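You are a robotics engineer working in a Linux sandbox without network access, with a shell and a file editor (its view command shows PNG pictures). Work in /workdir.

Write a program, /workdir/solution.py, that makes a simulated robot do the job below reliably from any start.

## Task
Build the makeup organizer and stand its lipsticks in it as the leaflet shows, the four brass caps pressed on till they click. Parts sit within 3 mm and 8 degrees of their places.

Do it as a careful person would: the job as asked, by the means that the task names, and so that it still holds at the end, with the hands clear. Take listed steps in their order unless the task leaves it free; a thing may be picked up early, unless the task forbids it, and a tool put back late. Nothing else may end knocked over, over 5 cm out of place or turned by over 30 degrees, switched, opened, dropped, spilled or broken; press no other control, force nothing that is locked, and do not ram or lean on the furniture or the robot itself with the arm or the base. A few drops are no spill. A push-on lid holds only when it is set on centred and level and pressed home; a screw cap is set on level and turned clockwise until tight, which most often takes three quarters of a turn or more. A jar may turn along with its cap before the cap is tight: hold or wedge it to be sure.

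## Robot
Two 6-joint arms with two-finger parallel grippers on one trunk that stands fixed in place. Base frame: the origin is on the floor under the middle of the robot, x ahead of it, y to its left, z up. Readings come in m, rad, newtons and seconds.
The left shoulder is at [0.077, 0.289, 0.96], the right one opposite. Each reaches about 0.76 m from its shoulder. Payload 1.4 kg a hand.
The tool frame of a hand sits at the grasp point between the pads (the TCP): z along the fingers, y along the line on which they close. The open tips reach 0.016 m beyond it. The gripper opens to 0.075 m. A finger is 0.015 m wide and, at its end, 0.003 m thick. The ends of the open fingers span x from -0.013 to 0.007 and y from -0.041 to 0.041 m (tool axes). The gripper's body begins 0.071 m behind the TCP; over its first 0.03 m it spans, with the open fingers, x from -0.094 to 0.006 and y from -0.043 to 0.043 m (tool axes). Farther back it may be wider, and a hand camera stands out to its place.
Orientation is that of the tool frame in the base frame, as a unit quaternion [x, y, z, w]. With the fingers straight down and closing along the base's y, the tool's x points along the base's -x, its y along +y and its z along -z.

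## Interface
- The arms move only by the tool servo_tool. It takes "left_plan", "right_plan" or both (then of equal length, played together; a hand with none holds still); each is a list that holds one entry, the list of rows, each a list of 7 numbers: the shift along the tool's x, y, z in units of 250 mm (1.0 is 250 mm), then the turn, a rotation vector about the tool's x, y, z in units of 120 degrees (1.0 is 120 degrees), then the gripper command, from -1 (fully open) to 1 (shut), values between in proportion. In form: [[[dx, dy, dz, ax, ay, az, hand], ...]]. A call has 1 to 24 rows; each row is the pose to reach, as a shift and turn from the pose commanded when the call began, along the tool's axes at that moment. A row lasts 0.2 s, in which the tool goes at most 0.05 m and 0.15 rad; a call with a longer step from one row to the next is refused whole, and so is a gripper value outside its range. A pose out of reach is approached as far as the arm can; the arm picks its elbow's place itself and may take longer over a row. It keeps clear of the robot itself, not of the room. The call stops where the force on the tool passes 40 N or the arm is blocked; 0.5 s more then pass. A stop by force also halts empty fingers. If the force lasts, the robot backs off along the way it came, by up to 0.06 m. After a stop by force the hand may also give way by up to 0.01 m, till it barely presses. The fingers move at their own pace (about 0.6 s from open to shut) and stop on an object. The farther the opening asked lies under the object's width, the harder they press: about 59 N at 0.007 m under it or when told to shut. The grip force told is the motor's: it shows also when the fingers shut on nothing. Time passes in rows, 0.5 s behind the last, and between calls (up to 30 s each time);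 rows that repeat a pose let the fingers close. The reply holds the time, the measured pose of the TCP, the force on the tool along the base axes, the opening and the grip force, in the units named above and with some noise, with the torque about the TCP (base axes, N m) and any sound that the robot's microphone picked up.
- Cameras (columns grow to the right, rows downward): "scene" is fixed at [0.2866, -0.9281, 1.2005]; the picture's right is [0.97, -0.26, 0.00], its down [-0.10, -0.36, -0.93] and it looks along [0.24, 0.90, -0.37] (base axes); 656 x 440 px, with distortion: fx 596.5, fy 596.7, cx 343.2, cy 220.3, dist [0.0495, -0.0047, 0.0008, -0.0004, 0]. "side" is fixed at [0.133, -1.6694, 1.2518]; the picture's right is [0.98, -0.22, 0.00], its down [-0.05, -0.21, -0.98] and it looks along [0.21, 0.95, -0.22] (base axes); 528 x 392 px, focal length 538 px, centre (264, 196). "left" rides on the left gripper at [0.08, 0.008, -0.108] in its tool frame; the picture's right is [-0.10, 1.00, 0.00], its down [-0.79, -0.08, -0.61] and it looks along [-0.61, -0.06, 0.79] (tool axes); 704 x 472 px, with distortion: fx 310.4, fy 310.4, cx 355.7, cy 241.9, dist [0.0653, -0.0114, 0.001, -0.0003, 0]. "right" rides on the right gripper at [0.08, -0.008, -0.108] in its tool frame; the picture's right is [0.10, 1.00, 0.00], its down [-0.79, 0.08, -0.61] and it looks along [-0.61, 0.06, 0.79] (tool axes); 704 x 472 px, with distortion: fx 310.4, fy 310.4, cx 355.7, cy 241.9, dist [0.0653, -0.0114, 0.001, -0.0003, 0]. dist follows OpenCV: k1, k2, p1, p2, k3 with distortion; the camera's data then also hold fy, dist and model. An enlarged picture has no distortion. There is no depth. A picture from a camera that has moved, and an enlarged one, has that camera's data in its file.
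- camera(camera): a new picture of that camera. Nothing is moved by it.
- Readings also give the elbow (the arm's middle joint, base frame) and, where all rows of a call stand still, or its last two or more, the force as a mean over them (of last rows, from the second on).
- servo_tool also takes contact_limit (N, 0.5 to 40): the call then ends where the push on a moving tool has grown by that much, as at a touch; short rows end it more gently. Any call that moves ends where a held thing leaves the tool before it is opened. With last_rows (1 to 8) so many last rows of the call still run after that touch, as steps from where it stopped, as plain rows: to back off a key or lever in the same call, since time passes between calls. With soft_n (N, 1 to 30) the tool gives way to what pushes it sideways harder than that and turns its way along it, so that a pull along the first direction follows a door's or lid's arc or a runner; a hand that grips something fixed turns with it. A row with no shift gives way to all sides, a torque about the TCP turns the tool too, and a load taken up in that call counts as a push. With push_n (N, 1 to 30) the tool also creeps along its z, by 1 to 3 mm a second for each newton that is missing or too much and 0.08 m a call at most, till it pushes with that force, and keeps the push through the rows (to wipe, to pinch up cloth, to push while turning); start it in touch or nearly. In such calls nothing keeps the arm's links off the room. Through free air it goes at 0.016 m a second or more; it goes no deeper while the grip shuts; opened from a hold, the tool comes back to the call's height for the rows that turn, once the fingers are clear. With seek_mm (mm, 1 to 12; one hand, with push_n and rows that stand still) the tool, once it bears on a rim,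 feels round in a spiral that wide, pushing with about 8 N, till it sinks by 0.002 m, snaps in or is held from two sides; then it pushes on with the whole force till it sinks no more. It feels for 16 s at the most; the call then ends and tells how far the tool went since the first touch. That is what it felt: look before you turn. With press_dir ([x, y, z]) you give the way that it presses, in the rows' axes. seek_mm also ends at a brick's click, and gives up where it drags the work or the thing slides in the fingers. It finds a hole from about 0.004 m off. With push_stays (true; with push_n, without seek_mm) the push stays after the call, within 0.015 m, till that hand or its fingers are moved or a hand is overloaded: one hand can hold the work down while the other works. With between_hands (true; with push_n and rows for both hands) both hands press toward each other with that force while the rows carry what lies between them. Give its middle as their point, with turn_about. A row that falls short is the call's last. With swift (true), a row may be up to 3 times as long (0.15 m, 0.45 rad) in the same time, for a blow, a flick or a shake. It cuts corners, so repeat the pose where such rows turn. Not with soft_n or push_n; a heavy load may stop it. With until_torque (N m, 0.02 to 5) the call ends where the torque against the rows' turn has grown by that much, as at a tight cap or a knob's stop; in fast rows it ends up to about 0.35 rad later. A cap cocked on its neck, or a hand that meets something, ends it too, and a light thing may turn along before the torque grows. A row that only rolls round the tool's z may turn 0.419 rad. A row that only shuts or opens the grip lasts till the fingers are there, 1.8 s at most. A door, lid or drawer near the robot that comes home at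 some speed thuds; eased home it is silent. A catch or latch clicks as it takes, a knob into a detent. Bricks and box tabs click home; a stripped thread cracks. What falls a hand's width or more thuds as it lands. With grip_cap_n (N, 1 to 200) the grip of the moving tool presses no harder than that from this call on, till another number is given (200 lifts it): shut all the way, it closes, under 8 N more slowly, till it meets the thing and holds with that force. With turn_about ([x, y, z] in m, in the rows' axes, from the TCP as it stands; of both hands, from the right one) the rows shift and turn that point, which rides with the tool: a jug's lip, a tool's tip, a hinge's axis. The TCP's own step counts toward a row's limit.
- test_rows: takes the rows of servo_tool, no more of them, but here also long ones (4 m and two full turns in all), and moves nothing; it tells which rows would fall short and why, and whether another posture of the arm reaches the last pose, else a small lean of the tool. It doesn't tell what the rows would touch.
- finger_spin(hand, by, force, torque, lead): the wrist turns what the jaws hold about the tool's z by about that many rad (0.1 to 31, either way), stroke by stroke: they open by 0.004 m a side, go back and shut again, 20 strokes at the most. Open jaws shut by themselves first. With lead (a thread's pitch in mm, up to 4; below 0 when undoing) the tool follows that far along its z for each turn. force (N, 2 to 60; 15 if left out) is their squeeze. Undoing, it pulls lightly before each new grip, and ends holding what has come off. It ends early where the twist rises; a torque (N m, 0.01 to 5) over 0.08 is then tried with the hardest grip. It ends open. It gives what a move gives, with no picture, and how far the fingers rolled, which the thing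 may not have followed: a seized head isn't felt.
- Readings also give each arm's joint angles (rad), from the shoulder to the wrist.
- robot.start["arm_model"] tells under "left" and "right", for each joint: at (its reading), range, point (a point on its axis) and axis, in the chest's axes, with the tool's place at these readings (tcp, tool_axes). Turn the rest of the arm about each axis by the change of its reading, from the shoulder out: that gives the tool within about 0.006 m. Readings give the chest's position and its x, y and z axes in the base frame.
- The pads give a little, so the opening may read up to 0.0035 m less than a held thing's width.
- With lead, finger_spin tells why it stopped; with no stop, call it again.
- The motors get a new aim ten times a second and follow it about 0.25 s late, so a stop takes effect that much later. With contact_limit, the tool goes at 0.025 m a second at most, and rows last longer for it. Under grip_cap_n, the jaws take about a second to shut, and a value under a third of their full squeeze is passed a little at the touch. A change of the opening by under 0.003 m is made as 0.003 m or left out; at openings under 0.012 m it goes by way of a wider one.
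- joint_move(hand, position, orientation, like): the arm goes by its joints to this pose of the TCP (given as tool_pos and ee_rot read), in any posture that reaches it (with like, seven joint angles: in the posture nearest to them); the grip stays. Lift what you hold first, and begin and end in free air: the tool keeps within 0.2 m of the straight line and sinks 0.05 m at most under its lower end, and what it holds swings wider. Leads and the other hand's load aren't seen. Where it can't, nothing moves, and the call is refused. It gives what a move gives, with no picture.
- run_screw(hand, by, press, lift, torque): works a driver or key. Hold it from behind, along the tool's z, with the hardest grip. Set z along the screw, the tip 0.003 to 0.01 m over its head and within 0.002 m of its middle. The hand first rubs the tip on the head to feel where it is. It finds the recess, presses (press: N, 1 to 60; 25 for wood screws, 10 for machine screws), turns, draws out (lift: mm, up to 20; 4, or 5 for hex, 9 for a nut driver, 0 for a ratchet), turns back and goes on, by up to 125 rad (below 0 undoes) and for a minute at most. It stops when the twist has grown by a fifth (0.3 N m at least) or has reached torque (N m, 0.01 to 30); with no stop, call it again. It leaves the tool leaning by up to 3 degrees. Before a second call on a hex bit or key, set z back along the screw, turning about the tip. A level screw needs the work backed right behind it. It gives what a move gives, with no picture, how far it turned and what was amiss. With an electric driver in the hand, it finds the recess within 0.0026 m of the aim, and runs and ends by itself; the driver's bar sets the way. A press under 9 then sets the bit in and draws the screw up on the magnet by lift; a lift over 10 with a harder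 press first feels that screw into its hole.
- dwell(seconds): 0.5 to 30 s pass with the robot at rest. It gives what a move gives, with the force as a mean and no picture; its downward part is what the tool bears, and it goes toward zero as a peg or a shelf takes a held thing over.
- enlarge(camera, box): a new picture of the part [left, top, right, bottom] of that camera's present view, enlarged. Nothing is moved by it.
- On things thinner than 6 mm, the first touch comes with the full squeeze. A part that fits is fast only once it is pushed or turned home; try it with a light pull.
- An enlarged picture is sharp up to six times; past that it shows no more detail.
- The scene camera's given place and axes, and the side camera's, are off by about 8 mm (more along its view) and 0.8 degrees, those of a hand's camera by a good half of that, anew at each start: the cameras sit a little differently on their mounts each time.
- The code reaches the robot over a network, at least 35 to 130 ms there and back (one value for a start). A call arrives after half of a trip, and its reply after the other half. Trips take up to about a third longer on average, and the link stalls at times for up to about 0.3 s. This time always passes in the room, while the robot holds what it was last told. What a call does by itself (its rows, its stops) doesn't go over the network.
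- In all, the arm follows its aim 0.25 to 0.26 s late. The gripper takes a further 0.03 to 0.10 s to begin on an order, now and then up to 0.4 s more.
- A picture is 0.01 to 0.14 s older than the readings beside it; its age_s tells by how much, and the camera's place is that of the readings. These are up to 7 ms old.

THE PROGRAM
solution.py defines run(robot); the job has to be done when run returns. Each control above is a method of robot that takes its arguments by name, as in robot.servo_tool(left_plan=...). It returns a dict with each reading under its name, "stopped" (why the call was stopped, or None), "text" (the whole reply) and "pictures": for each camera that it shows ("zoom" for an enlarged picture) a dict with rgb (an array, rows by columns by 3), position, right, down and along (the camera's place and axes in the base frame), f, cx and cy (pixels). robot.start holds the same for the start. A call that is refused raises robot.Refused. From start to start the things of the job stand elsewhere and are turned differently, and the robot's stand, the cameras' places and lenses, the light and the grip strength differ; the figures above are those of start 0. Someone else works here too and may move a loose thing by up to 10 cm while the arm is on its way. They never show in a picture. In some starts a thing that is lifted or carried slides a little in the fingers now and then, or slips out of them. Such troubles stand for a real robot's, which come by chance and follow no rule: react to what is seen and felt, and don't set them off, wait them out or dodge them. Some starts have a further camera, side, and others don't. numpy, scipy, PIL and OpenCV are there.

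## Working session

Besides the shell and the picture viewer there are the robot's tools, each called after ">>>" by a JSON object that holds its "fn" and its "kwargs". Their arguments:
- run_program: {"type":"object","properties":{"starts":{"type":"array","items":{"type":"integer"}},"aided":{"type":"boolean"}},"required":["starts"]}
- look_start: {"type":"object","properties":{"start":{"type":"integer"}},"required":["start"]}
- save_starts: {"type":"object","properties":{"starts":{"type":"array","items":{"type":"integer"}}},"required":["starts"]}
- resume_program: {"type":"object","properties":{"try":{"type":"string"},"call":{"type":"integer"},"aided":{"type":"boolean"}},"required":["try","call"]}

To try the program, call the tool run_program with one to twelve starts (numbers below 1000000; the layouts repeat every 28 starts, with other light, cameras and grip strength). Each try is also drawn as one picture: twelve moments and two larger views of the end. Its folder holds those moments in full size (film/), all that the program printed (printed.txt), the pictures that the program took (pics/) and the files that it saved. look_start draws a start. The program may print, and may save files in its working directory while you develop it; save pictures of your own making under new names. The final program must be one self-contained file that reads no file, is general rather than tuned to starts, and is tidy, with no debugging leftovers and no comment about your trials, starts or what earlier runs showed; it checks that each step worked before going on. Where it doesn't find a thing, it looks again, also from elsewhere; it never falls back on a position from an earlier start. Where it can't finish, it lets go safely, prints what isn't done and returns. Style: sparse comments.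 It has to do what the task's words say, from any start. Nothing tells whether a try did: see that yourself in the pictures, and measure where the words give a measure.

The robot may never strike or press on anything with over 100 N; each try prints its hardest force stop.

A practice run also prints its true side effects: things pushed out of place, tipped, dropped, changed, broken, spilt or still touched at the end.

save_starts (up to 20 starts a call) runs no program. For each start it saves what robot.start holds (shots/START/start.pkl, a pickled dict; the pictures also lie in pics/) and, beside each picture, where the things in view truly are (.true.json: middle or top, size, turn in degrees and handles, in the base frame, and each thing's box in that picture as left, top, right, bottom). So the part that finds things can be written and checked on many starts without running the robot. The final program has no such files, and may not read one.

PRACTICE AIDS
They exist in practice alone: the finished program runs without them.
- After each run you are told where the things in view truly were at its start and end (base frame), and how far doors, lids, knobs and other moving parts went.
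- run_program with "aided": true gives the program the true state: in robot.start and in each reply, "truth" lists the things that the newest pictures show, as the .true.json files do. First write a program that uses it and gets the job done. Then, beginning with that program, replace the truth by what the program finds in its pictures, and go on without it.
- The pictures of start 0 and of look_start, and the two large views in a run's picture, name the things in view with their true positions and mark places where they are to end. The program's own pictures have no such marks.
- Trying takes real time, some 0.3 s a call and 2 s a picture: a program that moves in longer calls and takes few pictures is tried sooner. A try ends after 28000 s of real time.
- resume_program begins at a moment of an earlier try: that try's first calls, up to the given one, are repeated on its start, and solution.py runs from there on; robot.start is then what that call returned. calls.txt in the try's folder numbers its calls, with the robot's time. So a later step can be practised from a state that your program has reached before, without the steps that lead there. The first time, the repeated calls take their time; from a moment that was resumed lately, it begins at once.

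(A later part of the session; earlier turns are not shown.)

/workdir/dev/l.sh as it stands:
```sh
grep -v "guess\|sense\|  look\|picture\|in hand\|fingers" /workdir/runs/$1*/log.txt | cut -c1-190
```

>>> {"fn": "resume_program", "kwargs": {"try": "015_start0", "call": 439, "aided": true}}

```text
start 0: the program ran to its end; ended at 817 s after 65 calls; force stops 1, the hardest at 40 N; side effects: mo deck is still touched; picture: runs/016_start0/film.png
truly, at the start (base frame, m): organizer base middle [0.602, -0.023, 0.78], turned -78.0 degrees; bamboo wall panel middle [0.464, -0.219, 0.773], turned -83.0 degrees; bamboo wall panel middle [0.469, -0.264, 0.773], turned -83.0 degrees; bamboo wall panel middle [0.475, -0.309, 0.773], turned -83.0 degrees; organizer deck middle [0.642, 0.331, 0.755], turned -94.0 degrees; small pink drawer middle [0.47, 0.469, 0.763], turned -10.0 degrees; small pink drawer middle [0.457, 0.236, 0.763], turned 124.0 degrees; long divider middle [0.641, -0.252, 0.762], turned -3.0 degrees; short divider middle [0.48, -0.348, 0.762], turned -83.0 degrees; short divider middle [0.485, -0.388, 0.762], turned -83.0 degrees; framed mirror panel middle [0.681, -0.254, 0.8], turned -93.0 degrees; green brush cup middle [0.612, -0.446, 0.777], turned 54.0 degrees; red lipstick tube middle [0.451, 0.023, 0.778], turned -92.0 degrees; purple lipstick tube middle [0.43, 0.079, 0.778], turned 45.0 degrees; orange lipstick tube middle [0.459, -0.099, 0.778], turned -102.0 degrees; brass rod cap middle [0.411, -0.007, 0.747], turned -62.0 degrees
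truly, at the end (base frame, m): organizer base middle [0.483, -0.029, 0.78], turned -95.0 degrees; bamboo wall panel middle [0.483, -0.029, 0.776], turned -95.0 degrees; bamboo wall panel middle [0.491, 0.071, 0.776], turned -95.0 degrees; bamboo wall panel middle [0.475, -0.128, 0.776], turned -94.0 degrees; organizer deck middle [0.695, 0.36, 0.755], turned -88.0 degrees; small pink drawer middle [0.47, 0.469, 0.763], turned -10.0 degrees; small pink drawer middle [0.457, 0.236, 0.763], turned 124.0 degrees; long divider middle [0.641, -0.252, 0.762], turned -3.0 degrees; short divider middle [0.48, -0.347, 0.762], turned -83.0 degrees; short divider middle [0.485, -0.387, 0.762], turned -83.0 degrees; framed mirror panel middle [0.681, -0.254, 0.8], turned -93.0 degrees; green brush cup middle [0.612, -0.446, 0.777], turned 54.0 degrees; red lipstick tube middle [0.422, 0.349, 0.778], turned 28.0 degrees; purple lipstick tube middle [0.425, 0.623, 0.778], turned 86.0 degrees; orange lipstick tube middle [0.455, -0.503, 0.778], turned -145.0 degrees; brass rod cap middle [0.423, -0.146, 0.819], turned -23.0 degrees
TROUBLE the left arm was stopped: stopped in row 10 (left hand): the force on the tool passed its limit at 40 N (the readings are from after the stop); the commanded pose is now the measured one
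```

```bash
cd /workdir; sh dev/l.sh 016 | grep -v "watch" | tail -120
```

```text
plan cap right row 5 tilt 20 skew 0 0 cost 0.5 0.5 0.9 seat []
took cap miss 0.8 gap 13.4 37.0
   refit drawer
   scene [ 0.79 -0.64 14.03 -0.32 -0.4  -0.  ] sd [0.33 0.14 0.19 0.58 0.52 2.81]
   insert 0 [-0.48 -0.19  3.12  0.06  0.03 -0.  ]
   press 4 [-0.3  -0.35  1.82  0.04  0.02 -0.  ] 
   press 7 [ 0.4  -0.36  0.99 -0.13  0.15  0.  ] snap
placed cap [ 0.14 -0.26  0.85 -0.62  1.07  0.01]
CHECKPOINT 489  cpu 12
plan cap right row 6 tilt 28 skew 0 0 cost 0.6 0.6 1.2 seat []
took cap miss 0.4 gap 13.2 36.3
   scene [-0.59 -2.12 13.42 -0.72 -0.06 -0.  ] sd [0.14 0.12 0.1  0.51 0.62 2.02]
   scene [ 0.39 -0.07 12.26 -0.13 -0.12 -0.  ] sd [0.12 0.11 0.1  0.48 0.51 1.99]
   insert 0 [-0.17  0.8   6.78  0.1   0.04 -0.  ]
   insert 1 [ 0.2  -0.54  1.86 -0.28 -0.05 -0.  ]
   press 4 [ 0.56 -0.81  1.07 -0.26 -0.2  -0.  ] 
   press 7 [ 0.55 -1.64 -0.15 -0.34 -0.23 -0.  ] snap
placed cap [ 0.1   0.26  0.46  0.71  0.07 -0.  ]
CHECKPOINT 521  cpu 22
plan cap left row 7 tilt 35 skew 0 0 cost 0.7 0.6 1.4 seat []
TROUBLE the left arm was stopped: stopped in row 10 (left hand): the force on the tool passed its limit at 40 N (the readings are from after the stop); the commanded pose is now the measured
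END wall True [0. 0. 0. 0. 0. 0.]
END wall True [0. 0. 0. 0. 0. 0.]
END wall True [-0.03 -0.4  -0.    0.02 -0.   -0.12]
END deck True [-0.72 -0.32  0.05  0.09  0.01  0.15]
END cap True [ 0.06 -0.32  0.87 -0.59  1.05  0.01]
END cap False 
END cap True [ 0.1   0.26  0.46  0.71  0.07 -0.  ]
END cap False 
END drawer False 
END drawer False 
END long divider False 
END short divider False 
END short divider False 
END cup False 
END mirror False 
END red lipstick False 
END purple lipstick False 
END orange lipstick False 
```

```bash
cd /workdir; tail -5 runs/015_start0/calls.txt; ls runs/015_start0 | grep ck | tail -20; cat /tmp/e.py; wc -l dev/src/*.py dev/hook.py
```

```text
455 731.2 s servo_tool
456 732.6 s servo_tool
457 733.6 s servo_tool
458 735.8 s servo_tool
459 735.9 s camera
ck188.pkl
ck201.pkl
ck214.pkl
ck227.pkl
ck240.pkl
ck253.pkl
ck266.pkl
ck281.pkl
ck294.pkl
ck307.pkl
ck320.pkl
ck333.pkl
ck347.pkl
ck376.pkl
ck413.pkl
ck435.pkl
ck460.pkl
ck47.pkl
ck72.pkl
ck98.pkl
def run(robot):
    robot=Recorder(robot); S,F=load('015_start0/ck460.pkl',robot); reseat(S,F)
    S.sited=True
    for w in S.walls:
        s=min(S.walls,key=lambda b:np.linalg.norm(S.offset(w,S.seats[b])[:2])); S.seats[w],S.seats[s]=S.seats[s],S.seats[w]
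        w.put(S.base,S.seats[w].T,.3); S.check(w)
    S.check(S.deck); loop(S)
   104 dev/src/a_geometry.py
   233 dev/src/b_shapes.py
   296 dev/src/c_vision.py
   250 dev/src/d_arm.py
   283 dev/src/e_scene.py
   393 dev/src/f_plan.py
   323 dev/src/g_work.py
    72 dev/hook.py
  1954 total
```

```bash
cd /workdir; cat dev/src/g_work.py dev/hook.py
```

```text
# ---------------------------------------------------------------- the work

SURVEY = [(.33, .14, .98, -10, 0), (.5, .14, .98, -15, 18), (.5, .46, .98, 15, 18), (.33, .46, .98, 10, 0)]
SECOND_LOOKS = [(.58, .3, .99, 0, 35), (.52, .02, 1., -35, 33), (.5, .56, .98, 35, 25), (.42, .3, .94, 0, 5),
                (.38, .02, .96, -45, 10), (.6, .16, 1.02, -5, 42), (.3, .6, .97, 45, 5), (.27, .3, .95, 0, 0)]
HOME = (.27, .48, 1.01, 40, 12)
IN_HAND = np.array([1, .15, 1, .5, 2, .5])


def station(arm, x, y, z, yaw, tilt):
    return tool_pose([x, y * arm.side, z], yaw * arm.side, tilt)


class Builder(Planner):
    def __init__(self, robot):
        super().__init__(robot)
        self.done, self.clicked, self.sited, self.drags = set(), set(), False, 0

    def go(self, arm, T):
        q, room = arm.solve(T)
        if room < -.035:
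            raise Trouble(f'out of the {arm.name} arm\'s reach')
        if arm.lost:
            arm.take_command()
        arm.glide(self.route(arm, q), .7 if arm.held else 1)

    def retire(self, *arms):
        for arm in arms:
            home = station(arm, *HOME)
            if not arm.held and np.linalg.norm(arm.tool.pose()[:3, 3] - home[:3, 3]) > .05:
                self.go(arm, home)

    def other(self, arm):
        return self.arms[arm is self.arms[0]]

    def missing(self):
        return [b for b in self.bodies if b.parent is None and (not b.known or b.credit < 2) and b is not self.leaflet]

    def search(self, stations, enough=True):
        """Looks over the table from one place after another, till each thing has been seen twice."""
        for arm in self.arms:
            for place in stations:
                if enough and not self.missing():
                    return
                self.retire(self.other(arm))
                arm.opening = OPEN * (arm.aligned < 2)
                try:
                    self.go(arm, station(arm, *place))
                except Trouble as trouble:
                    log('   ', trouble)
                    continue
                self.scan(arm.camera)

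    def survey(self):
        self.search(SURVEY, False)
        self.retire(*self.arms)
        for camera in self.fixed[:1]:
            self.scan(camera)
        self.find_leaflet()
        for k in range(0, len(SECOND_LOOKS), 2):
            log('missing', [(b.name, b.known) for b in self.missing()])
            self.search(SECOND_LOOKS[k:k + 2])
            for body in self.missing():
                if k and body.shape is CAP:
                    body.known = False
        self.rack_heading = heading(self.racks[1].pose())

    def confirm(self, arm, body, points=None):
        for _ in range(2):
            if body in self.look(arm.camera, points)[1]:
                return
            points = None
        raise Trouble(f'the {body.name} is not where it was')

    def approach(self, arm, body, T, opening, rise):
        """Brings the open fingers to the pose T on the body."""
        self.retire(self.other(arm))
        arm.opening, planned = opening, apply(body.pose() @ T, PAD)
        self.go(arm, lifted(body.pose() @ T, rise))
        for _ in range(2):
            self.confirm(arm, body)
            if np.linalg.norm(apply(body.pose() @ T, PAD) - planned) > .012:
                raise Trouble(f'the {body.name} has been moved')
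            arm.line(lifted(body.pose() @ T, rise - .025))
        arm.settle(lifted(body.pose() @ T, rise - .025), PAD, 2.5 * MM)
        arm.line(body.pose() @ T, pace=.2)
        return arm.settle(body.pose() @ T, PAD, 1.5 * MM)

    def pinch(self, move):
        arm, body, grips = move.arm, move.body, move.grips
        miss = self.approach(arm, body, move.T, move.opening, grips.rise[move.row])
        reply = arm.grip(0, grips.squeeze)
        log('took', body.name, 'miss %.1f gap %.1f' % (miss / MM, arm.gap / MM), reply[arm.name + '_grasp_force'])
        if not max(grips.width[move.row] - 4.5 * MM, .6 * MM) < arm.gap < grips.width[move.row] + 3 * MM:
            arm.grip(move.opening)
            raise Trouble(f'the fingers missed the {body.name}')

    def take(self, move):
        arm, body, G = move.arm, move.body, move.G_put
        self.pinch(move)
        support, before, skewed = body.parent, body.pose(), abs(heading(move.T @ inv(move.G))) / DEG
        body.attach(arm.tool)
        body.shift(move.T @ inv(move.G))
        if support is self.racks[1]:
            support.shift(inv(support.pose()) @ level(body.pose()) @ inv(level(before)) @ support.pose())
            support.blur(ON_TABLE * (1 + skewed / 6))
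            body.blur([skewed / 6, 0, 0, 0, 0, 0])
        body.shift(move.G @ inv(G))
        body.blur([.7, 3, .7, 3, 1.5, 3], G)
        fixed = [1, 3, 5] if len(body.shape.boxes) else [1, 3]
        H = adjoint(inv(G)) @ body.relative(arm.tool)[1]
        self.belief.observe(H[fixed], -twist(body.local @ G)[fixed], np.array([.5 * MM, DEG, DEG])[:len(fixed)])
        arm.held, arm.weight, body.play = body, move.grips.weight, (5 * IN_HAND, G)
        log('   in hand', twist(body.local @ G) / np.repeat([MM, DEG], 3))
        arm.line(body.pose() @ mm(0, 0, 30) @ inv(body.local), pace=.2)
        body.blur(IN_HAND, G)
        self.confirm(arm, body)
        log('   in hand', twist(body.local @ G) / np.repeat([MM, DEG], 3))

    def offset(self, body, seat):
        """Shift and turn of the body from its seat, in the seat's axes."""
        T = inv(seat.pose()) @ body.pose()
        return twist(inv(seat.axes) @ (T if len(body.shape.boxes) else T @ spin(-heading(T))) @ seat.axes)

    def watch(self, arm, body, seat, close):
        body.blur(body.play[0] / 15, body.play[1])
        low = body.shape.hull * [1, 1, .5]
        points = np.vstack([apply(body.pose(), low), apply(seat.poses()[-1], low * 1.2)])
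        self.confirm(arm, body, points if close else None)
        log('   watch', self.offset(body, seat) / np.repeat([MM, DEG], 3), 'sd', body.spread(seat.parent))
        if close and seat.parent:
            self.look(self.fixed[0], points)
            log('   scene', self.offset(body, seat) / np.repeat([MM, DEG], 3), 'sd', body.spread(seat.parent))

    def insert(self, arm, body, seat):
        """Brings the held part into its seat, feeling about under a light push where it catches."""
        def aim(height, shift=(0, 0), yaw=0):
            return seat.pose() @ seat.axes @ pose([*shift, height]) @ inv(seat.axes) @ spin(yaw) @ inv(body.local)

        inward, turns = -(seat.pose() @ seat.axes)[:3, 2], np.arange(1, 21) / 20
        for attempt in range(4):
            foot = apply(body.local, np.array([0, .06, .023]) * (body.shape is DRAWER))
            for _ in range(2):
                arm.line(aim(seat.mouth + 4 * MM), pace=.2)
                arm.settle(aim(seat.mouth + 4 * MM), foot, .8 * MM)
                self.watch(arm, body, seat, True)
                if np.linalg.norm(self.offset(body, seat)[:2]) < 1.5 * MM:
                    break
            arm.settle(aim(seat.mouth + 4 * MM), foot, .6 * MM, 4)
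            height, stuck = seat.mouth + 2 * MM, 0
            while stuck < 4:
                goal = max(height - 6 * MM, seat.short - 1.5 * MM)
                if stuck:
                    radius = (1.5 + 1.5 * stuck) * MM * np.minimum(turns * 2, 1) * (turns < 1)
                    path = [aim(max(height - MM, goal), r * spin(a * 4 * np.pi)[:2, 0], r * 6 * np.sin(a * 6 * np.pi))
                            for r, a in zip(radius, turns)]
                    arm.play(arm.solve(np.array(path))[0], inward * (1 + .5 * stuck), foot, free=False)
                else:
                    arm.line(aim(goal), pace=.06, free=False)
                before, height = height, self.offset(body, seat)[2]
                log('   insert', stuck, self.offset(body, seat) / np.repeat([MM, DEG], 3))
                if height < seat.short + (5 if body.shape in (CAP, DRAWER) else 1.2) * MM:
                    return
                stuck = 0 if before - height > (1.5 if stuck else 3.5) * MM else stuck + 1
            (seat.parent or body).blur(ON_TABLE * 1.5)
        raise Trouble(f'the {body.name} did not go in')

    def press(self, arm, cap, seat):
        """Pushes the held cap down its rod, harder and harder, till it clicks."""
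        for force in (4, 7, 10, 13, 16, 20, 24):
            if 'snap' in self.sounds or 'click' in self.sounds:
                return self.clicked.add(cap)
            try:
                arm.play([arm.solve(seat.pose() @ inv(cap.local))[0]] * (6 if arm.lost else 3), -EZ * force, cap.local[:3, 3], free=False)
            except Stopped as stop:
                log('   ', stop)
            log('   press', force, self.offset(cap, seat) / np.repeat([MM, DEG], 3), self.sounds)
        raise Trouble('the cap did not click')

    def let_go(self, move):
        arm, body = move.arm, move.body
        arm.relax()
        arm.held, arm.weight = None, 0.
        body.attach(move.seat.parent)
        arm.grip(move.grips.release[move.row])
        body.blur([1, 1, 1, 2, 2, 2])
        body.play = (np.array([3, 3, 3, 4, 4, 4]), I4) if body.parent else LOOSE
        self.base.blur(ON_TABLE * .7)
        arm.line(lifted(arm.tool.pose(), move.grips.rise[move.row]), pace=.25)

    def carry_out(self, move):
        """Makes the move, or the first of those that clear its way."""
        arm, body, seat = move.arm, move.body, move.seat
        if move.in_way:
            self.reserved += move.ground()
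            return self.set_aside(move.in_way)
        self.take(move)
        self.go(arm, seat.poses()[0] @ inv(body.local))
        self.watch(arm, body, seat, False)
        self.sounds = ''
        self.insert(arm, body, seat)
        if body.shape is CAP and seat.parent:
            self.press(arm, body, seat)
        self.let_go(move)
        self.confirm(arm, body)
        log('placed', body.name, self.offset(body, seat) / np.repeat([MM, DEG], 3))
        self.check(body)

    def set_aside(self, things):
        moves = []
        for body in things:
            try:
                moves.append(self.plan(body, True))
            except Trouble:
                continue
            if not moves[-1].in_way:
                break
        if not moves or len(self.reserved) > 90:
            raise Trouble(f'no room for the {things[0].name}')
        self.carry_out(moves[-1])

    def push_in(self, drawer):
        """Pushes a drawer home by its knob, with the fingers shut."""
        seat = self.seats[drawer]
        out = self.offset(drawer, seat)[2] / MM
        way = Seat(self.base, seat.T @ mm(0, 0, -1.2), way=[(0, -out - 10, 40), (0, -out - 10, 0), (0, 1, 0)])
        options = [(arm, *self.assess(arm, drawer, way, KNOB_PUSH)) for arm in self.arms]
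        arm, cost, in_way = min(options, key=lambda option: option[1].min())
        if not np.isfinite(cost.min()):
            raise Trouble('no way to push the drawer in')
        row = cost.argmin()
        G = KNOB_PUSH.T[row, 0]
        log('push', arm.name, 'tilt %.0f' % (np.arccos(-G[2, 2]) / DEG), 'cost %.1f' % cost.min(), in_way[row, 0])
        if in_way[row, 0]:
            self.reserved += [apply(T @ G, PALM.hull) for T in way.poses()]
            return self.set_aside(in_way[row, 0])
        self.approach(arm, drawer, mm(0, -10, 0) @ G, 0, .04)
        for force in (1, 2, 3):
            arm.line(way.pose() @ mm(0, 2, 0) @ G, pace=.12, push=way.pose()[:3, 1] * force, point=PAD, free=False)
            log('   pushed', twist(inv(way.pose()) @ arm.tool.pose() @ inv(G)) / np.repeat([MM, DEG], 3))
            left = np.clip(-(inv(way.pose()) @ arm.tool.pose() @ inv(G))[1, 3], 0, out * MM)
            drawer.put(self.base, way.T @ pose(-EY * left), [.5, 3, .3, .5, .3, .5])
            self.base.blur(ON_TABLE * 2)
            arm.line(way.pose() @ pose(-EY * (left + .02)) @ G, pace=.25)
            self.look(self.fixed[0], apply(drawer.pose(), DRAWER.hull))
            self.look(arm.camera)
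            log('   drawer', self.offset(drawer, seat) / np.repeat([MM, DEG], 3), drawer.spread(self.base))
            if self.offset(drawer, seat)[2] < MM:
                break
        arm.line(lifted(arm.tool.pose(), .05))
        self.check(drawer)

    def make_site(self):
        """One move toward having the base where the arms can work on it; False if none is needed."""
        move, path = self.plan_site(2 + 3 * self.drags) or (None, self.base.pose()[None])
        if not move and len(self.family(self.base)) == 1:
            return False
        in_way = self.shut_in(path[-1]) + list(move.in_way if move else ())
        if in_way:
            self.reserved += [apply(path, BASE.hull).reshape(-1, 3), apply(path[-1], WORKSPACE)] + (move.ground() if move else [])
            self.set_aside(in_way)
        elif move:
            self.drag_base(move, path)
        self.sited = not in_way and not move
        return not self.sited

    def drag_base(self, move, path):
        arm, base = move.arm, self.base
        self.pinch(move)
        tool, way = inv(base.pose()) @ arm.tool.pose(), unit(path[-1, :3, 3] - path[0, :3, 3])
        base.attach(arm.tool)
        try:
            arm.line(*path[1:] @ tool, pace=.15, push=way * 4.5 - EZ * 1.5, point=PAD, free=False)
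            log('dragged', twist(inv(path[-1]) @ base.pose()) / np.repeat([MM, DEG], 3))
            arm.relax()
        finally:
            T = level(base.pose())
            base.put(None, lifted(T, path[0, 2, 3] - T[2, 3]), [6, 6, 3, .5, .5, 4])
            move.body.blur(np.multiply(IN_SLOT, move.body is not base))
            arm.grip(move.opening)
            arm.line(lifted(arm.tool.pose(), move.grips.rise[move.row]), pace=.25)
        self.reserved, self.drags = [], self.drags + 1
        self.confirm(arm, base)
        self.look(self.fixed[0])
        log('base at', base.pose()[:3, 3], heading(base.pose()) / DEG)

    def check(self, body):
        """Counts a part as done if it was seen in its seat."""
        seat = self.seats[body]
        d = self.offset(body, seat)
        if body.parent is seat.parent and abs(d[:2]).max() < (4.5 if body.shape in LIPSTICKS else 3) * MM and abs(d[2]) < 2.2 * MM \
                and abs(d[3:]).max() < 7 * DEG and (body.shape is not CAP or body in self.clicked):
            self.done.add(body)
            self.reserved, body.play = [], None

    def advance(self, todo):
        """One move toward the seats of the parts of a step."""
        if not self.sited and self.deck.parent is None and self.make_site():
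            return
        for body in todo:
            if body.shape is DRAWER and body.parent is self.base:
                return self.push_in(body)
        pairs = [(todo[0], todo[0])]
        if len(todo) > 1:
            take = {b: np.array([self.assess(arm, b)[0].min(1) for arm in self.arms]) for b in todo}
            put = {b: np.array([self.assess(arm, b, self.seats[b])[0].min(1) for arm in self.arms]) for b in todo}
            loose = [b for b in todo if b not in self.family(self.base)]
            pairs = [(a, b) for a in todo for b in todo if a is b or a.shape is b.shape and a in loose and b in loose]
            pairs.sort(key=lambda p: min((take[p[0]] + put[p[1]]).min(), take[p[0]].min() + put[p[1]].min() + 5) - 3 * (p[0] is self.lipsticks[1]))
        for body, owner in pairs[:4]:
            self.seats[body], self.seats[owner] = self.seats[owner], self.seats[body]
            try:
                move = self.plan(body)
            except Trouble:
                self.seats[body], self.seats[owner] = self.seats[owner], self.seats[body]
                continue
            return self.carry_out(move)
        raise Trouble(f'no way to move the {todo[0].name}')

    def todo(self):
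        return next(filter(None, ([b for b in step if b not in self.done] for step in self.steps)), [])
# ---- development harness (not part of the final program)
import os as _os, pickle as _pickle, time as _time, zlib as _zlib
np.set_printoptions(precision=2, suppress=True, linewidth=220)
class Recorder:
    def __init__(s, robot):
        s.robot, s.start, s.Refused, s.n = robot, robot.start, robot.Refused, 0
        s.file = open('tape.pkl', 'wb'); s.keep('start', {}, robot.start)
    def keep(s, name, kw, r):
        if isinstance(r, dict):
            r = dict(r); r['pictures'] = {c: {**p, 'rgb': cv2.imencode('.png', p['rgb'], [cv2.IMWRITE_PNG_COMPRESSION, 1])[1]} for c, p in r['pictures'].items()}
        _pickle.dump((name, kw, r), s.file); s.file.flush()
    def __getattr__(s, name):
        def call(**kw):
            try: r = getattr(s.robot, name)(**kw)
            except s.Refused as e: s.keep(name, kw, str(e)); log('REFUSED', name, e); raise
            s.n += 1; s.keep(name, kw, r)
            if 'truth' in r: s.truth = r['truth']
            return r
        return call
_log = []
def log(*a):
    if not _log: _log.append(open('log.txt', 'w'))
    print(*a, file=_log[0], flush=True)
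class _Pk(_pickle.Pickler):
    def persistent_id(s, o):
        if isinstance(o, Recorder): return 'robot'
        if isinstance(o, type) and globals().get(o.__name__) is o: return ('g', o.__name__)
        if isinstance(o, Shape): return ('l', LIPSTICKS.index(o)) if o in LIPSTICKS else ('g', [k for k, v in globals().items() if v is o][0])
        if isinstance(o, View): return ('v', o.f, tuple(o.c), o.w, o.h)
def checkpoint(S, tag=''):
    name = f'ck{S.robot.n + 1}.pkl'; _Pk(open(name, 'wb')).dump(S); log('CHECKPOINT', S.robot.n, tag, 'cpu %.0f' % _time.process_time())
def restore(path, robot):
    class U(_pickle.Unpickler):
        def persistent_load(s, p):
            if p == 'robot': return robot
            if p[0] == 'v':
                v = View.__new__(View); v.f, v.c, v.w, v.h = p[1], np.array(p[2]), p[3], p[4]; return v
            return globals()[p[1]] if p[0] == 'g' else LIPSTICKS[p[1]]
    return U(open(path, 'rb')).load()
_look = Scene.look; _shots = [0]
def _look2(S, camera, points=None):
    view, seen = _look(S, camera, points); _shots[0] += 1
    if isinstance(S.robot, Recorder):
        im = view.image.astype(np.uint8)[..., ::-1].copy(); known = [b for b in S.bodies if b.known]
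        f = Fit(view, [b for b in known if b in seen or b.parent is not None or b.shape.radius > .1], S.blockers)
        if f.bodies: f.sample()
        if f.count:
            f.linearise(); o, w = view.match(f.u, f.normal, f.rim, f.colours, 1.2 * max(1, view.f * MM / np.median(f.depth) / 5))
            for u, k in zip(f.u, w): cv2.circle(im, tuple(np.rint(u * 8).astype(int)), 6, (0, 255, 0) if k > .4 else (0, 0, 255), -1, cv2.LINE_AA, 3)
        cv2.imwrite('o%03d.jpg' % S.robot.n, im); log('  picture', S.robot.n)
    return view, seen
Scene.look = _look2
def load(path,robot):
    S=restore('/workdir/runs/'+path,robot); robot.n=int(path.split('ck')[1][:-4])-1
    class R: start=tape0(path.split('/')[0])
    F=Builder(R)
    for k,v in F.__dict__.items(): S.__dict__.setdefault(k,v)
    for a,b in zip(S.arms,F.arms):
        for k,v in b.__dict__.items(): a.__dict__.setdefault(k,v)
    return S,F
def tape0(run):
    r=_pickle.load(open('/workdir/shots/0/start.pkl','rb')); return r
def reseat(S,F):
    m=dict(zip(F.bodies,S.bodies)); S.seats={m[b]:s for b,s in F.seats.items()}
    for s in S.seats.values(): s.parent=m[s.parent]
    S.steps=[[m[b] for b in st] for st in F.steps]
def loop(S,stop=1):
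    n=0
    while S.todo() and n<stop:
        try: S.advance(S.todo()); checkpoint(S)
        except Trouble as t: log('TROUBLE',t); print('TROUBLE',t); n+=1
    for b,s in S.seats.items(): log('END',b.name,b in S.done,S.offset(b,s)/np.repeat([MM,DEG],3) if b.parent is s.parent else '')
```

```bash
cd /workdir; cat dev/src/a_geometry.py dev/src/b_shapes.py
```

```text
"""Builds the makeup organizer of the leaflet and stands the lipsticks in it.

One Kalman filter holds the errors of the arms and cameras and the poses of all things. It is fed by fitting the
things' edges to the pictures. Grasps, regrasps and paths are planned on that model, and each step is checked in it.
"""
import itertools

import cv2
import numpy as np
from scipy.spatial import ConvexHull
from scipy.spatial.transform import Rotation

MM, DEG = 1e-3, np.pi / 180
EX, EY, EZ = np.eye(3)
I4 = np.eye(4)
TABLE = 0.74
RANDOM = np.random.default_rng(0)


class Trouble(Exception):
    """A step went wrong; it may be tried again after a fresh look."""


class Stopped(Trouble):
    """A move of an arm ended early."""


# ---------------------------------------------------------------- rigid motions

def unit(v):
    return v / np.maximum(np.linalg.norm(v, axis=-1, keepdims=True), 1e-12)


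def skew(v):
    return (np.asarray(v, float) @ np.array([[0, 0, 0, 0, 0, -1, 0, 1, 0], [0, 0, 1, 0, 0, 0, -1, 0, 0],
                                             [0, -1, 0, 1, 0, 0, 0, 0, 0]])).reshape(np.shape(v) + (3,))


def pose(p=(0, 0, 0), R=np.eye(3)):
    T = np.zeros(np.broadcast_shapes(np.shape(p)[:-1], np.shape(R)[:-2]) + (4, 4))
    T[..., :3, :3], T[..., :3, 3], T[..., 3, 3] = R, p, 1
    return T


def turn(v):
    K, a = skew(v), np.linalg.norm(v, axis=-1)[..., None, None] + 1e-12
    return pose(R=np.eye(3) + np.sin(a) / a * K + (1 - np.cos(a)) / a ** 2 * K @ K)


def spin(angle):
    return turn(np.multiply.outer(angle, EZ))


def mm(x, y, z):
    return pose(np.array([x, y, z]) * MM)


def step(d):
    """The motion of a small twist: shift, then rotation vector."""
    return pose(d[..., :3] + np.cross(d[..., 3:], d[..., :3]) / 2, turn(d[..., 3:])[..., :3, :3])


def twist(T):
    w = Rotation.from_matrix(T[..., :3, :3]).as_rotvec()
    return np.concatenate([T[..., :3, 3], w], -1)


def inv(T):
    R = np.swapaxes(T[..., :3, :3], -1, -2)
    return pose(-(R @ T[..., :3, 3:])[..., 0], R)


def apply(T, X):
    """Points X (m, 3) under one pose or a stack of poses."""
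    return X @ np.swapaxes(T[..., :3, :3], -1, -2) + (T[..., None, :3, 3] if np.ndim(X) > 1 else T[..., :3, 3])


def adjoint(T):
    A = np.zeros((6, 6))
    A[:3, :3] = A[3:, 3:] = T[:3, :3]
    A[:3, 3:] = skew(T[:3, 3]) @ T[:3, :3]
    return A


def heading(T):
    return np.arctan2(T[..., 1, 0], T[..., 0, 0])


def level(T):
    return pose(T[..., :3, 3]) @ spin(heading(T))


def lifted(T, height):
    return pose(np.multiply.outer(height, EZ)) @ T


def wrap(angle):
    return (angle + np.pi) % (2 * np.pi) - np.pi


def thin(count, most):
    return np.unique(np.linspace(0, count - 1, min(count, most)).astype(int))


# ---------------------------------------------------------------- shapes (sizes in mm)

# Log red/green and blue/green against the table's, their spreads, and the range of log brightness.
COLOURS = {
    'table': (0, 0, .035, .035, -1.0, .5),
    'white': (.17, -.19, .045, .055, -.3, 1.5),
    'paper': (.17, -.21, .05, .07, -.1, 1.5),
    'wood': (.37, -.51, .05, .085, -1.1, .5),
    'gold': (.31, -.82, .08, .16, -1.0, .7),
    'pink': (.48, -.07, .075, .045, -.7, .6),
    'green': (-.12, -.20, .04, .055, -1.4, .4),
    'red': (1.15, -.02, .22, .08, -1.2, .1),
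    'purple': (.56, .37, .11, .11, -1.0, .2),
    'orange': (.72, -.55, .075, .10, -.9, .3),
    'dark': (.14, -.14, .06, .06, -3.0, -.4),
}
NAMES = list(COLOURS)


def segment(a, b, pitch):
    n = max(2, int(np.linalg.norm(b - a) / pitch + .6))
    return a + (np.arange(n)[:, None] + .5) / n * (b - a)


class Shape:
    """Boxes, convex hulls and turned profiles, with their edges as rows: point, tangent, two normals, id, colour."""

    def __init__(self, colour, boxes=(), lathes=(), hulls=(), lines=(), bevel=.5, pitch=2.):
        self.colour, self.bevel, self.pitch, self.rows = colour, bevel * MM, pitch * MM, []
        self.boxes = np.array(boxes, float).reshape(-1, 3, 2) * MM
        self.lathes = [(T, np.array(profile, float) * MM, tint) for T, profile, tint in lathes]
        self.corners = [np.array(list(itertools.product(*b))) for b in self.boxes] + [np.array(h) * MM for h in hulls]
        faces = [np.unique(ConvexHull(c).equations.round(6), axis=0) for c in self.corners]
        most = max([len(f) for f in faces], default=1)
        self.planes = np.array([np.resize(f, (most, 4)) for f in faces]).reshape(-1, most, 4)
        for box in self.boxes:
            self.add_box(box)
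        for T, profile, tint in self.lathes:
            self.add_circles(T, profile, tint)
        for a, b, n1, n2 in lines:
            a, b = np.array(a) * MM, np.array(b) * MM
            self.add(segment(a, b, self.pitch), unit(b - a), n1, n2, colour)
        self.edges = np.vstack(self.rows or [np.zeros((0, 14))])
        cloud = [self.edges[:, :3]]
        for c, planes in list(zip(self.corners, faces))[len(self.boxes):]:
            cloud += [c] + [segment(a, b, 4 * MM) for a, b in itertools.combinations(c, 2)
                            if (abs(np.c_[[a, b], [1, 1]] @ planes.T).max(0) < 1e-5).sum() > 1]
        for T, profile, _ in self.lathes:
            ring = spin(np.arange(12) * 30 * DEG)[:, :3, 0] * profile[:, 0].max()
            cloud += [apply(T, ring + EZ * h) for h in np.arange(profile[:, 1].min(), profile[:, 1].max(), 6 * MM)]
        cloud = np.vstack(cloud)
        self.low, self.high = cloud.min(0), cloud.max(0)
        self.centre, self.radius = (self.low + self.high) / 2, np.linalg.norm(self.high - self.low) / 2
        self.hull = cloud[ConvexHull(cloud).vertices]
        cell = np.clip(self.radius / 8, 3 * MM, 9 * MM)
        self.cloud = np.vstack([self.hull[thin(len(self.hull), 40)],
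                                cloud[np.unique(np.round(cloud / cell), axis=0, return_index=True)[1]]])
        inner = RANDOM.uniform(self.low, self.high, (1200, 3))
        self.inner = inner[self.distance(inner) <= 0]
        self.bulk = np.vstack(self.corners or [self.hull])

    def add(self, P, tangent, n1, n2, colour):
        tail = [len(self.rows), NAMES.index(colour)]
        self.rows.append(np.hstack([P] + [np.broadcast_to(x, (len(P), np.shape(x)[-1])) for x in (tangent, n1, n2, tail)]))

    def add_box(self, box):
        for k, si, sj in itertools.product(range(3), (0, 1), (0, 1)):
            i, j = (k + 1) % 3, (k + 2) % 3
            ends = np.zeros((2, 3))
            ends[:, k], ends[:, i], ends[:, j] = box[k], box[i, si], box[j, sj]
            P, u, v = segment(*ends, self.pitch), np.eye(3)[i] * (2 * si - 1), np.eye(3)[j] * (2 * sj - 1)
            beside = (P[:, None] + .2 * MM * np.array([u - v, v - u, u + v]))[:, :, None]
            buried = ((beside > self.boxes[..., 0]) & (beside < self.boxes[..., 1])).all(3).any((1, 2))
            self.add(P[~buried], np.eye(3)[k], u, v, self.colour)

    def add_circles(self, T, profile, colour):
        normals, R = unit(np.diff(profile, axis=0)[:, ::-1] * [1, -1]), T[:3, :3].T
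        for k, (r, h) in enumerate(profile):
            if r > 0:
                n = 20 if r < 5 * MM else 36 if r < 15 * MM else 72
                out = spin(np.arange(n) * 2 * np.pi / n)[:, :3, 0]
                n1, n2 = (out * a + EZ * b for a, b in normals[np.clip([k - 1, k], 0, len(normals) - 1)])
                self.add(apply(T, out * r + EZ * h), np.cross(EZ, out) @ R, n1 @ R, n2 @ R, colour)

    def outline(self, eye):
        """The edges that show from the eye: point, tangent, outward normal (zero on creases), id, colour."""
        E = self.edges
        front = np.einsum('ikj,ij->ik', E[:, 6:12].reshape(-1, 2, 3), eye - E[:, :3]) > 0
        E, rim = E[front.any(1)], (front[:, :1] ^ front[:, 1:])[front.any(1)]
        both = E[:, 6:9] + E[:, 9:12]
        out = unit(np.cross(E[:, 3:6], eye - E[:, :3]))
        out *= np.sign((out * both).sum(1, keepdims=True))
        rounded = self.bevel * (np.where(rim, out, unit(both)) - both) * (E[:, 12:13] < 12 * len(self.boxes))
        rows = [np.hstack([E[:, :3] + rounded, E[:, 3:6], out * rim, E[:, 12:]])]
        for T, profile, colour in self.lathes:
            e = apply(inv(T), eye)
            for (r0, h0), (r1, h1) in zip(profile, profile[1:]):
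                c = (r0 + (e[2] - h0) * (r1 - r0) / (h1 - h0)) / np.hypot(e[0], e[1]) if h1 > h0 + MM else 1
                for a in np.arctan2(e[1], e[0]) + np.arccos(c) * np.array([1, -1]) if abs(c) < 1 else ():
                    u = np.array([np.cos(a), np.sin(a), 0])
                    A, B = apply(T, np.array([u * r0 + EZ * h0, u * r1 + EZ * h1]))
                    P = segment(A, B, 1.2 * MM)
                    tail = [*unit(B - A), *T[:3, :3] @ u, len(self.rows) + len(rows), NAMES.index(colour)]
                    rows.append(np.hstack([P, np.tile(tail, (len(P), 1))]))
        return np.vstack(rows)

    def hides(self, eye, X, grow=0.):
        """Which of the points X lie behind this shape."""
        d = X - eye
        far = 1 - (MM + 2 * grow) / np.linalg.norm(d, axis=1)
        with np.errstate(all='ignore'):
            slope = np.tensordot(d, self.planes[..., :3], (1, 2))
            t = -(self.planes[..., :3] @ eye + self.planes[..., 3] + self.bevel * .45 + .05 * MM - grow) / slope
            enter, leave = np.where(slope < 0, t, 0).max(2), np.where(slope >= 0, t, 9).min(2)
            hit = ((enter < leave) & (enter > 0) & (enter < far[:, None])).any(1)
            for T, profile, _ in self.lathes:
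                e, u = apply(inv(T), eye), d @ T[:3, :3]
                for (r0, h0), (r1, h1) in zip(profile, profile[1:]):
                    if h0 == h1:
                        t = (h0 - e[2]) / u[:, 2]
                        r = np.hypot(e[0] + t * u[:, 0], e[1] + t * u[:, 1])
                        hit |= (t > 0) & (t < far) & (r > min(r0, r1)) & (r < max(r0, r1) - .1 * MM + grow)
                        continue
                    k = (r1 - r0) / (h1 - h0)
                    r, w = r0 + (grow - .1 * MM) * np.sign(h1 - h0) + k * (e[2] - h0), k * u[:, 2]
                    a, b, c = u[:, 0] ** 2 + u[:, 1] ** 2 - w * w, u[:, :2] @ e[:2] - r * w, e[:2] @ e[:2] - r * r
                    for t in (-b + np.sqrt(b * b - a * c) * np.array([[1], [-1]])) / a:
                        h = e[2] + t * u[:, 2]
                        hit |= (t > 0) & (t < far) & (h > min(h0, h1)) & (h < max(h0, h1))
        return hit

    def outside(self, X):
        """Distance of the points from the bounding box."""
        return np.linalg.norm(np.maximum(np.maximum(self.low - X, X - self.high), 0), axis=-1)

    def distance(self, X):
        d = (np.tensordot(X, self.planes[..., :3], (1, 2)) + self.planes[..., 3]).max(2).min(1, initial=1.)
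        for T, profile, _ in self.lathes:
            P, h = apply(inv(T), X), profile[:, 1]
            radial = np.hypot(P[:, 0], P[:, 1]) - profile[:, 0].max()
            d = np.minimum(d, np.maximum(radial, abs(P[:, 2] - (h.max() + h.min()) / 2) - np.ptp(h) / 2))
        return d

    def solids(self):
        """Corner points of each convex piece."""
        ring = spin(np.arange(12) * 30 * DEG)[:, :3, 0]
        return self.corners + [apply(T, np.vstack([ring * r + EZ * h for r, h in p])) for T, p, _ in self.lathes]


class Ball:
    """A piece of an arm."""
    centre, radius = np.zeros(3), 46 * MM
    cloud = unit(np.array([p for p in itertools.product((-1, 0, 1), repeat=3) if any(p)])) * radius

    def distance(self, X):
        return np.linalg.norm(X, axis=-1) - self.radius

    outside = distance

    def solids(self):
        return [self.cloud]


def slotted(x0, x1, y, floor, top, slots):
    xs = [x0] + [x + s * half for x, half in slots for s in (-1, 1)] + [x1]
    return [(a, b, -y, y, floor, top) for a, b in zip(xs[::2], xs[1::2])]


def fence(x, y, a, b, wall_x, wall_y, z0, z1):
    return [(x - a - wall_x, x + a + wall_x, y - b - wall_y, y - b, z0, z1), (x - a - wall_x, x - a, y - b, y + b, z0, z1),
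            (x - a - wall_x, x + a + wall_x, y + b, y + b + wall_y, z0, z1), (x + a, x + a + wall_x, y - b, y + b, z0, z1)]


def lipstick_shape(colour):
    return Shape(colour, lathes=[(I4, [(0, 0), (10, 0), (10, 23.5)], colour), (I4, [(10.3, 23.5), (10.3, 29)], 'gold'),
                                 (I4, [(10, 29), (10, 75.5), (9.4, 76), (0, 76)], colour)])


def finger_shape(side):
    """A finger about its inner face, in the tool's axes. Each section gives z, back x, front x and the two thicknesses."""
    sections = [(16, 7, -9, 3, 3), (-11, 7, -27, 6.3, 4), (-34, 7, -47, 16, 10), (-50, 7, -95, 25, 27), (-71, 7, -95, 29, 29)]
    rings = [[(x, y * side, z) for x, thick in ((back, a), (front, b)) for y in (0, thick)] for z, back, front, a, b in sections]
    return Shape('dark', hulls=[a + b for a, b in zip(rings, rings[1:])], bevel=0)


def finger_edges():
    """The outline of the open fingers as the hand's camera sees it."""
    lines = [((6.05, 39.6, 11.85), (6.2, 43.4, -10), EX, (0, 1, .3)), ((6.25, 44.8, -14.7), (6.4, 55, -39.4), EX, (0, 1, .3)),
             ((-12.9, 36.8, 8), (-27.4, 36.8, -13), -EY, (-.82, 0, .57))]
    return Shape('dark', lines=[np.array(line) * [1, side, 1] for line in lines for side in (1, -1)], bevel=0)


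# A part's frame is under its middle; x runs to the right as seen from the organizer's front, y to its back.
RODS = [(x, y) for y in (50, -50) for x in (122, -122)]
GROOVES = (100, 0, -100)
BASE = Shape('white', [(-135, 135, -65, 65, 2.7, 8), (-135, 135, -65, -55.4, 8, 14), (-135, 135, 55.4, 65, 8, 14),
                       (-104, 104, 57, 63.5, 14, 37.5)] + slotted(-135, 135, 55.4, 8, 14, [(x, 4.5) for x in GROOVES[::-1]]),
             [(mm(x, y, 0), [(2.9, 14), (2.9, 78.8), (1.7, 80), (0, 80)], 'gold') for x, y in RODS])
DECK = Shape('wood', [(-135, 135, -65, 65, 0, 8)] + fence(-42, -14, 41.9, 27.4, 4.1, 4.1, 8, 30)
             + fence(0, 46, 70.7, 2.9, 4.1, 5.2, 8, 24)
             + [(x, x + 2.8, y, y + 2.2, 8, 29.3) for x in (-83.9, -2.9) for y in (-18.1, -12.1)],
             [(mm(x, y, 0), [(3.6, 8.01), (3.6, 8)], 'wood') for x, y in RODS]
             + [(mm(58, -12, 0), [(29.4, 8), (29.4, 17.6), (25.7, 17.6), (25.7, 8)], 'wood')])
WALL = Shape('wood', [(-4, 4, -55, 55, 0, 56)], pitch=1.5)
LONG = Shape('white', [(-41.5, 41.5, -1.5, 1.5, 0, 17)] + slotted(-41.5, 41.5, 1.5, 17, 34, [(-14.4, 1.8), (14.4, 1.8)]),
             bevel=.2, pitch=1.)
SHORT = Shape('white', [(-1.5, 1.5, -27, 27, 17, 34), (-1.5, 1.5, -27, -1.8, 0, 17), (-1.5, 1.5, 1.8, 27, 0, 17)],
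              bevel=.2, pitch=1.)
MIRROR = Shape('pink', [(-70, 70, -2.5, 2.5, 0, 110)], pitch=1.5)
MIRROR.inner = MIRROR.inner[((abs(MIRROR.inner[:, 0]) > 64 * MM) | (MIRROR.inner[:, 2] > 104 * MM)) & (MIRROR.inner[:, 2] > 15 * MM)]
DRAWER = Shape('pink', [(-45, 45, -46.5, 61.7, 0, 2)] + fence(0, 7.6, 42.2, 51.3, 2.8, 2.8, 2, 47),
               [(mm(0, -46.5, 23) @ turn(EX * 90 * DEG), [(3.9, 0), (3.9, 7.5), (7.8, 7.5), (7.8, 13.5), (5.8, 15.5), (0, 15.5)],
                 'gold')], bevel=1.)
CUP = Shape('green', lathes=[(I4, [(0, 0), (25, 0), (25, 75), (22, 75), (22, 4), (0, 4)], 'green')])
CAP = Shape('gold', lathes=[(I4, [(3.2, 0), (7, 0), (7, 11), (4, 14), (0, 14)], 'gold')])
WALL_RACK = Shape('wood', [(-20, 190, -35, 35, 0, 5)]
                  + slotted(-20, 190, 35, 5, 14.3, [(0, 5), (45, 5), (90, 5), (130, 2.3), (170, 2.3)]))
MIRROR_RACK = Shape('wood', [(-20, 60, -40, 40, 0, 5)] + slotted(-20, 60, 40, 5, 14.3, [(0, 2.3), (40, 3.4)]))
LEAFLET = Shape('white', [(-200, 200, 0, 3, 0, 300)], pitch=5.)
LEAFLET.colour = 'paper'
FINGERS = {side: finger_shape(side) for side in (1, -1)}
FINGER_EDGES = finger_edges()
PALM = Shape('dark', bevel=0, hulls=[list(itertools.product(*box)) for box in (
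    ((-94, 8), (-45, 45), (-84, -69)), ((-20, 8), (-42, 42), (-69, -56)), ((-78, -10), (-34, 34), (-170, -84)),
    ((-92, -70), (-22, 22), (-108, -84)), ((-10, 80), (-14, 14), (-124, -112)))]
    + [[(x, y, z) for x, z in ((70, -115), (90, -100), (105, -120), (85, -135)) for y in (-21, 21)]])
PLATES = (WALL, LONG, SHORT, MIRROR)
LIPSTICKS = [lipstick_shape(colour) for colour in ('red', 'purple', 'orange')]
BALL = Ball()
TABLETOP = Shape('table', [(150, 1200, -1000, 1000, 700, 740)], pitch=500.)
PEDESTAL = Shape('dark', [(-100, 140, -400, 400, 860, 920)], pitch=10.)
```

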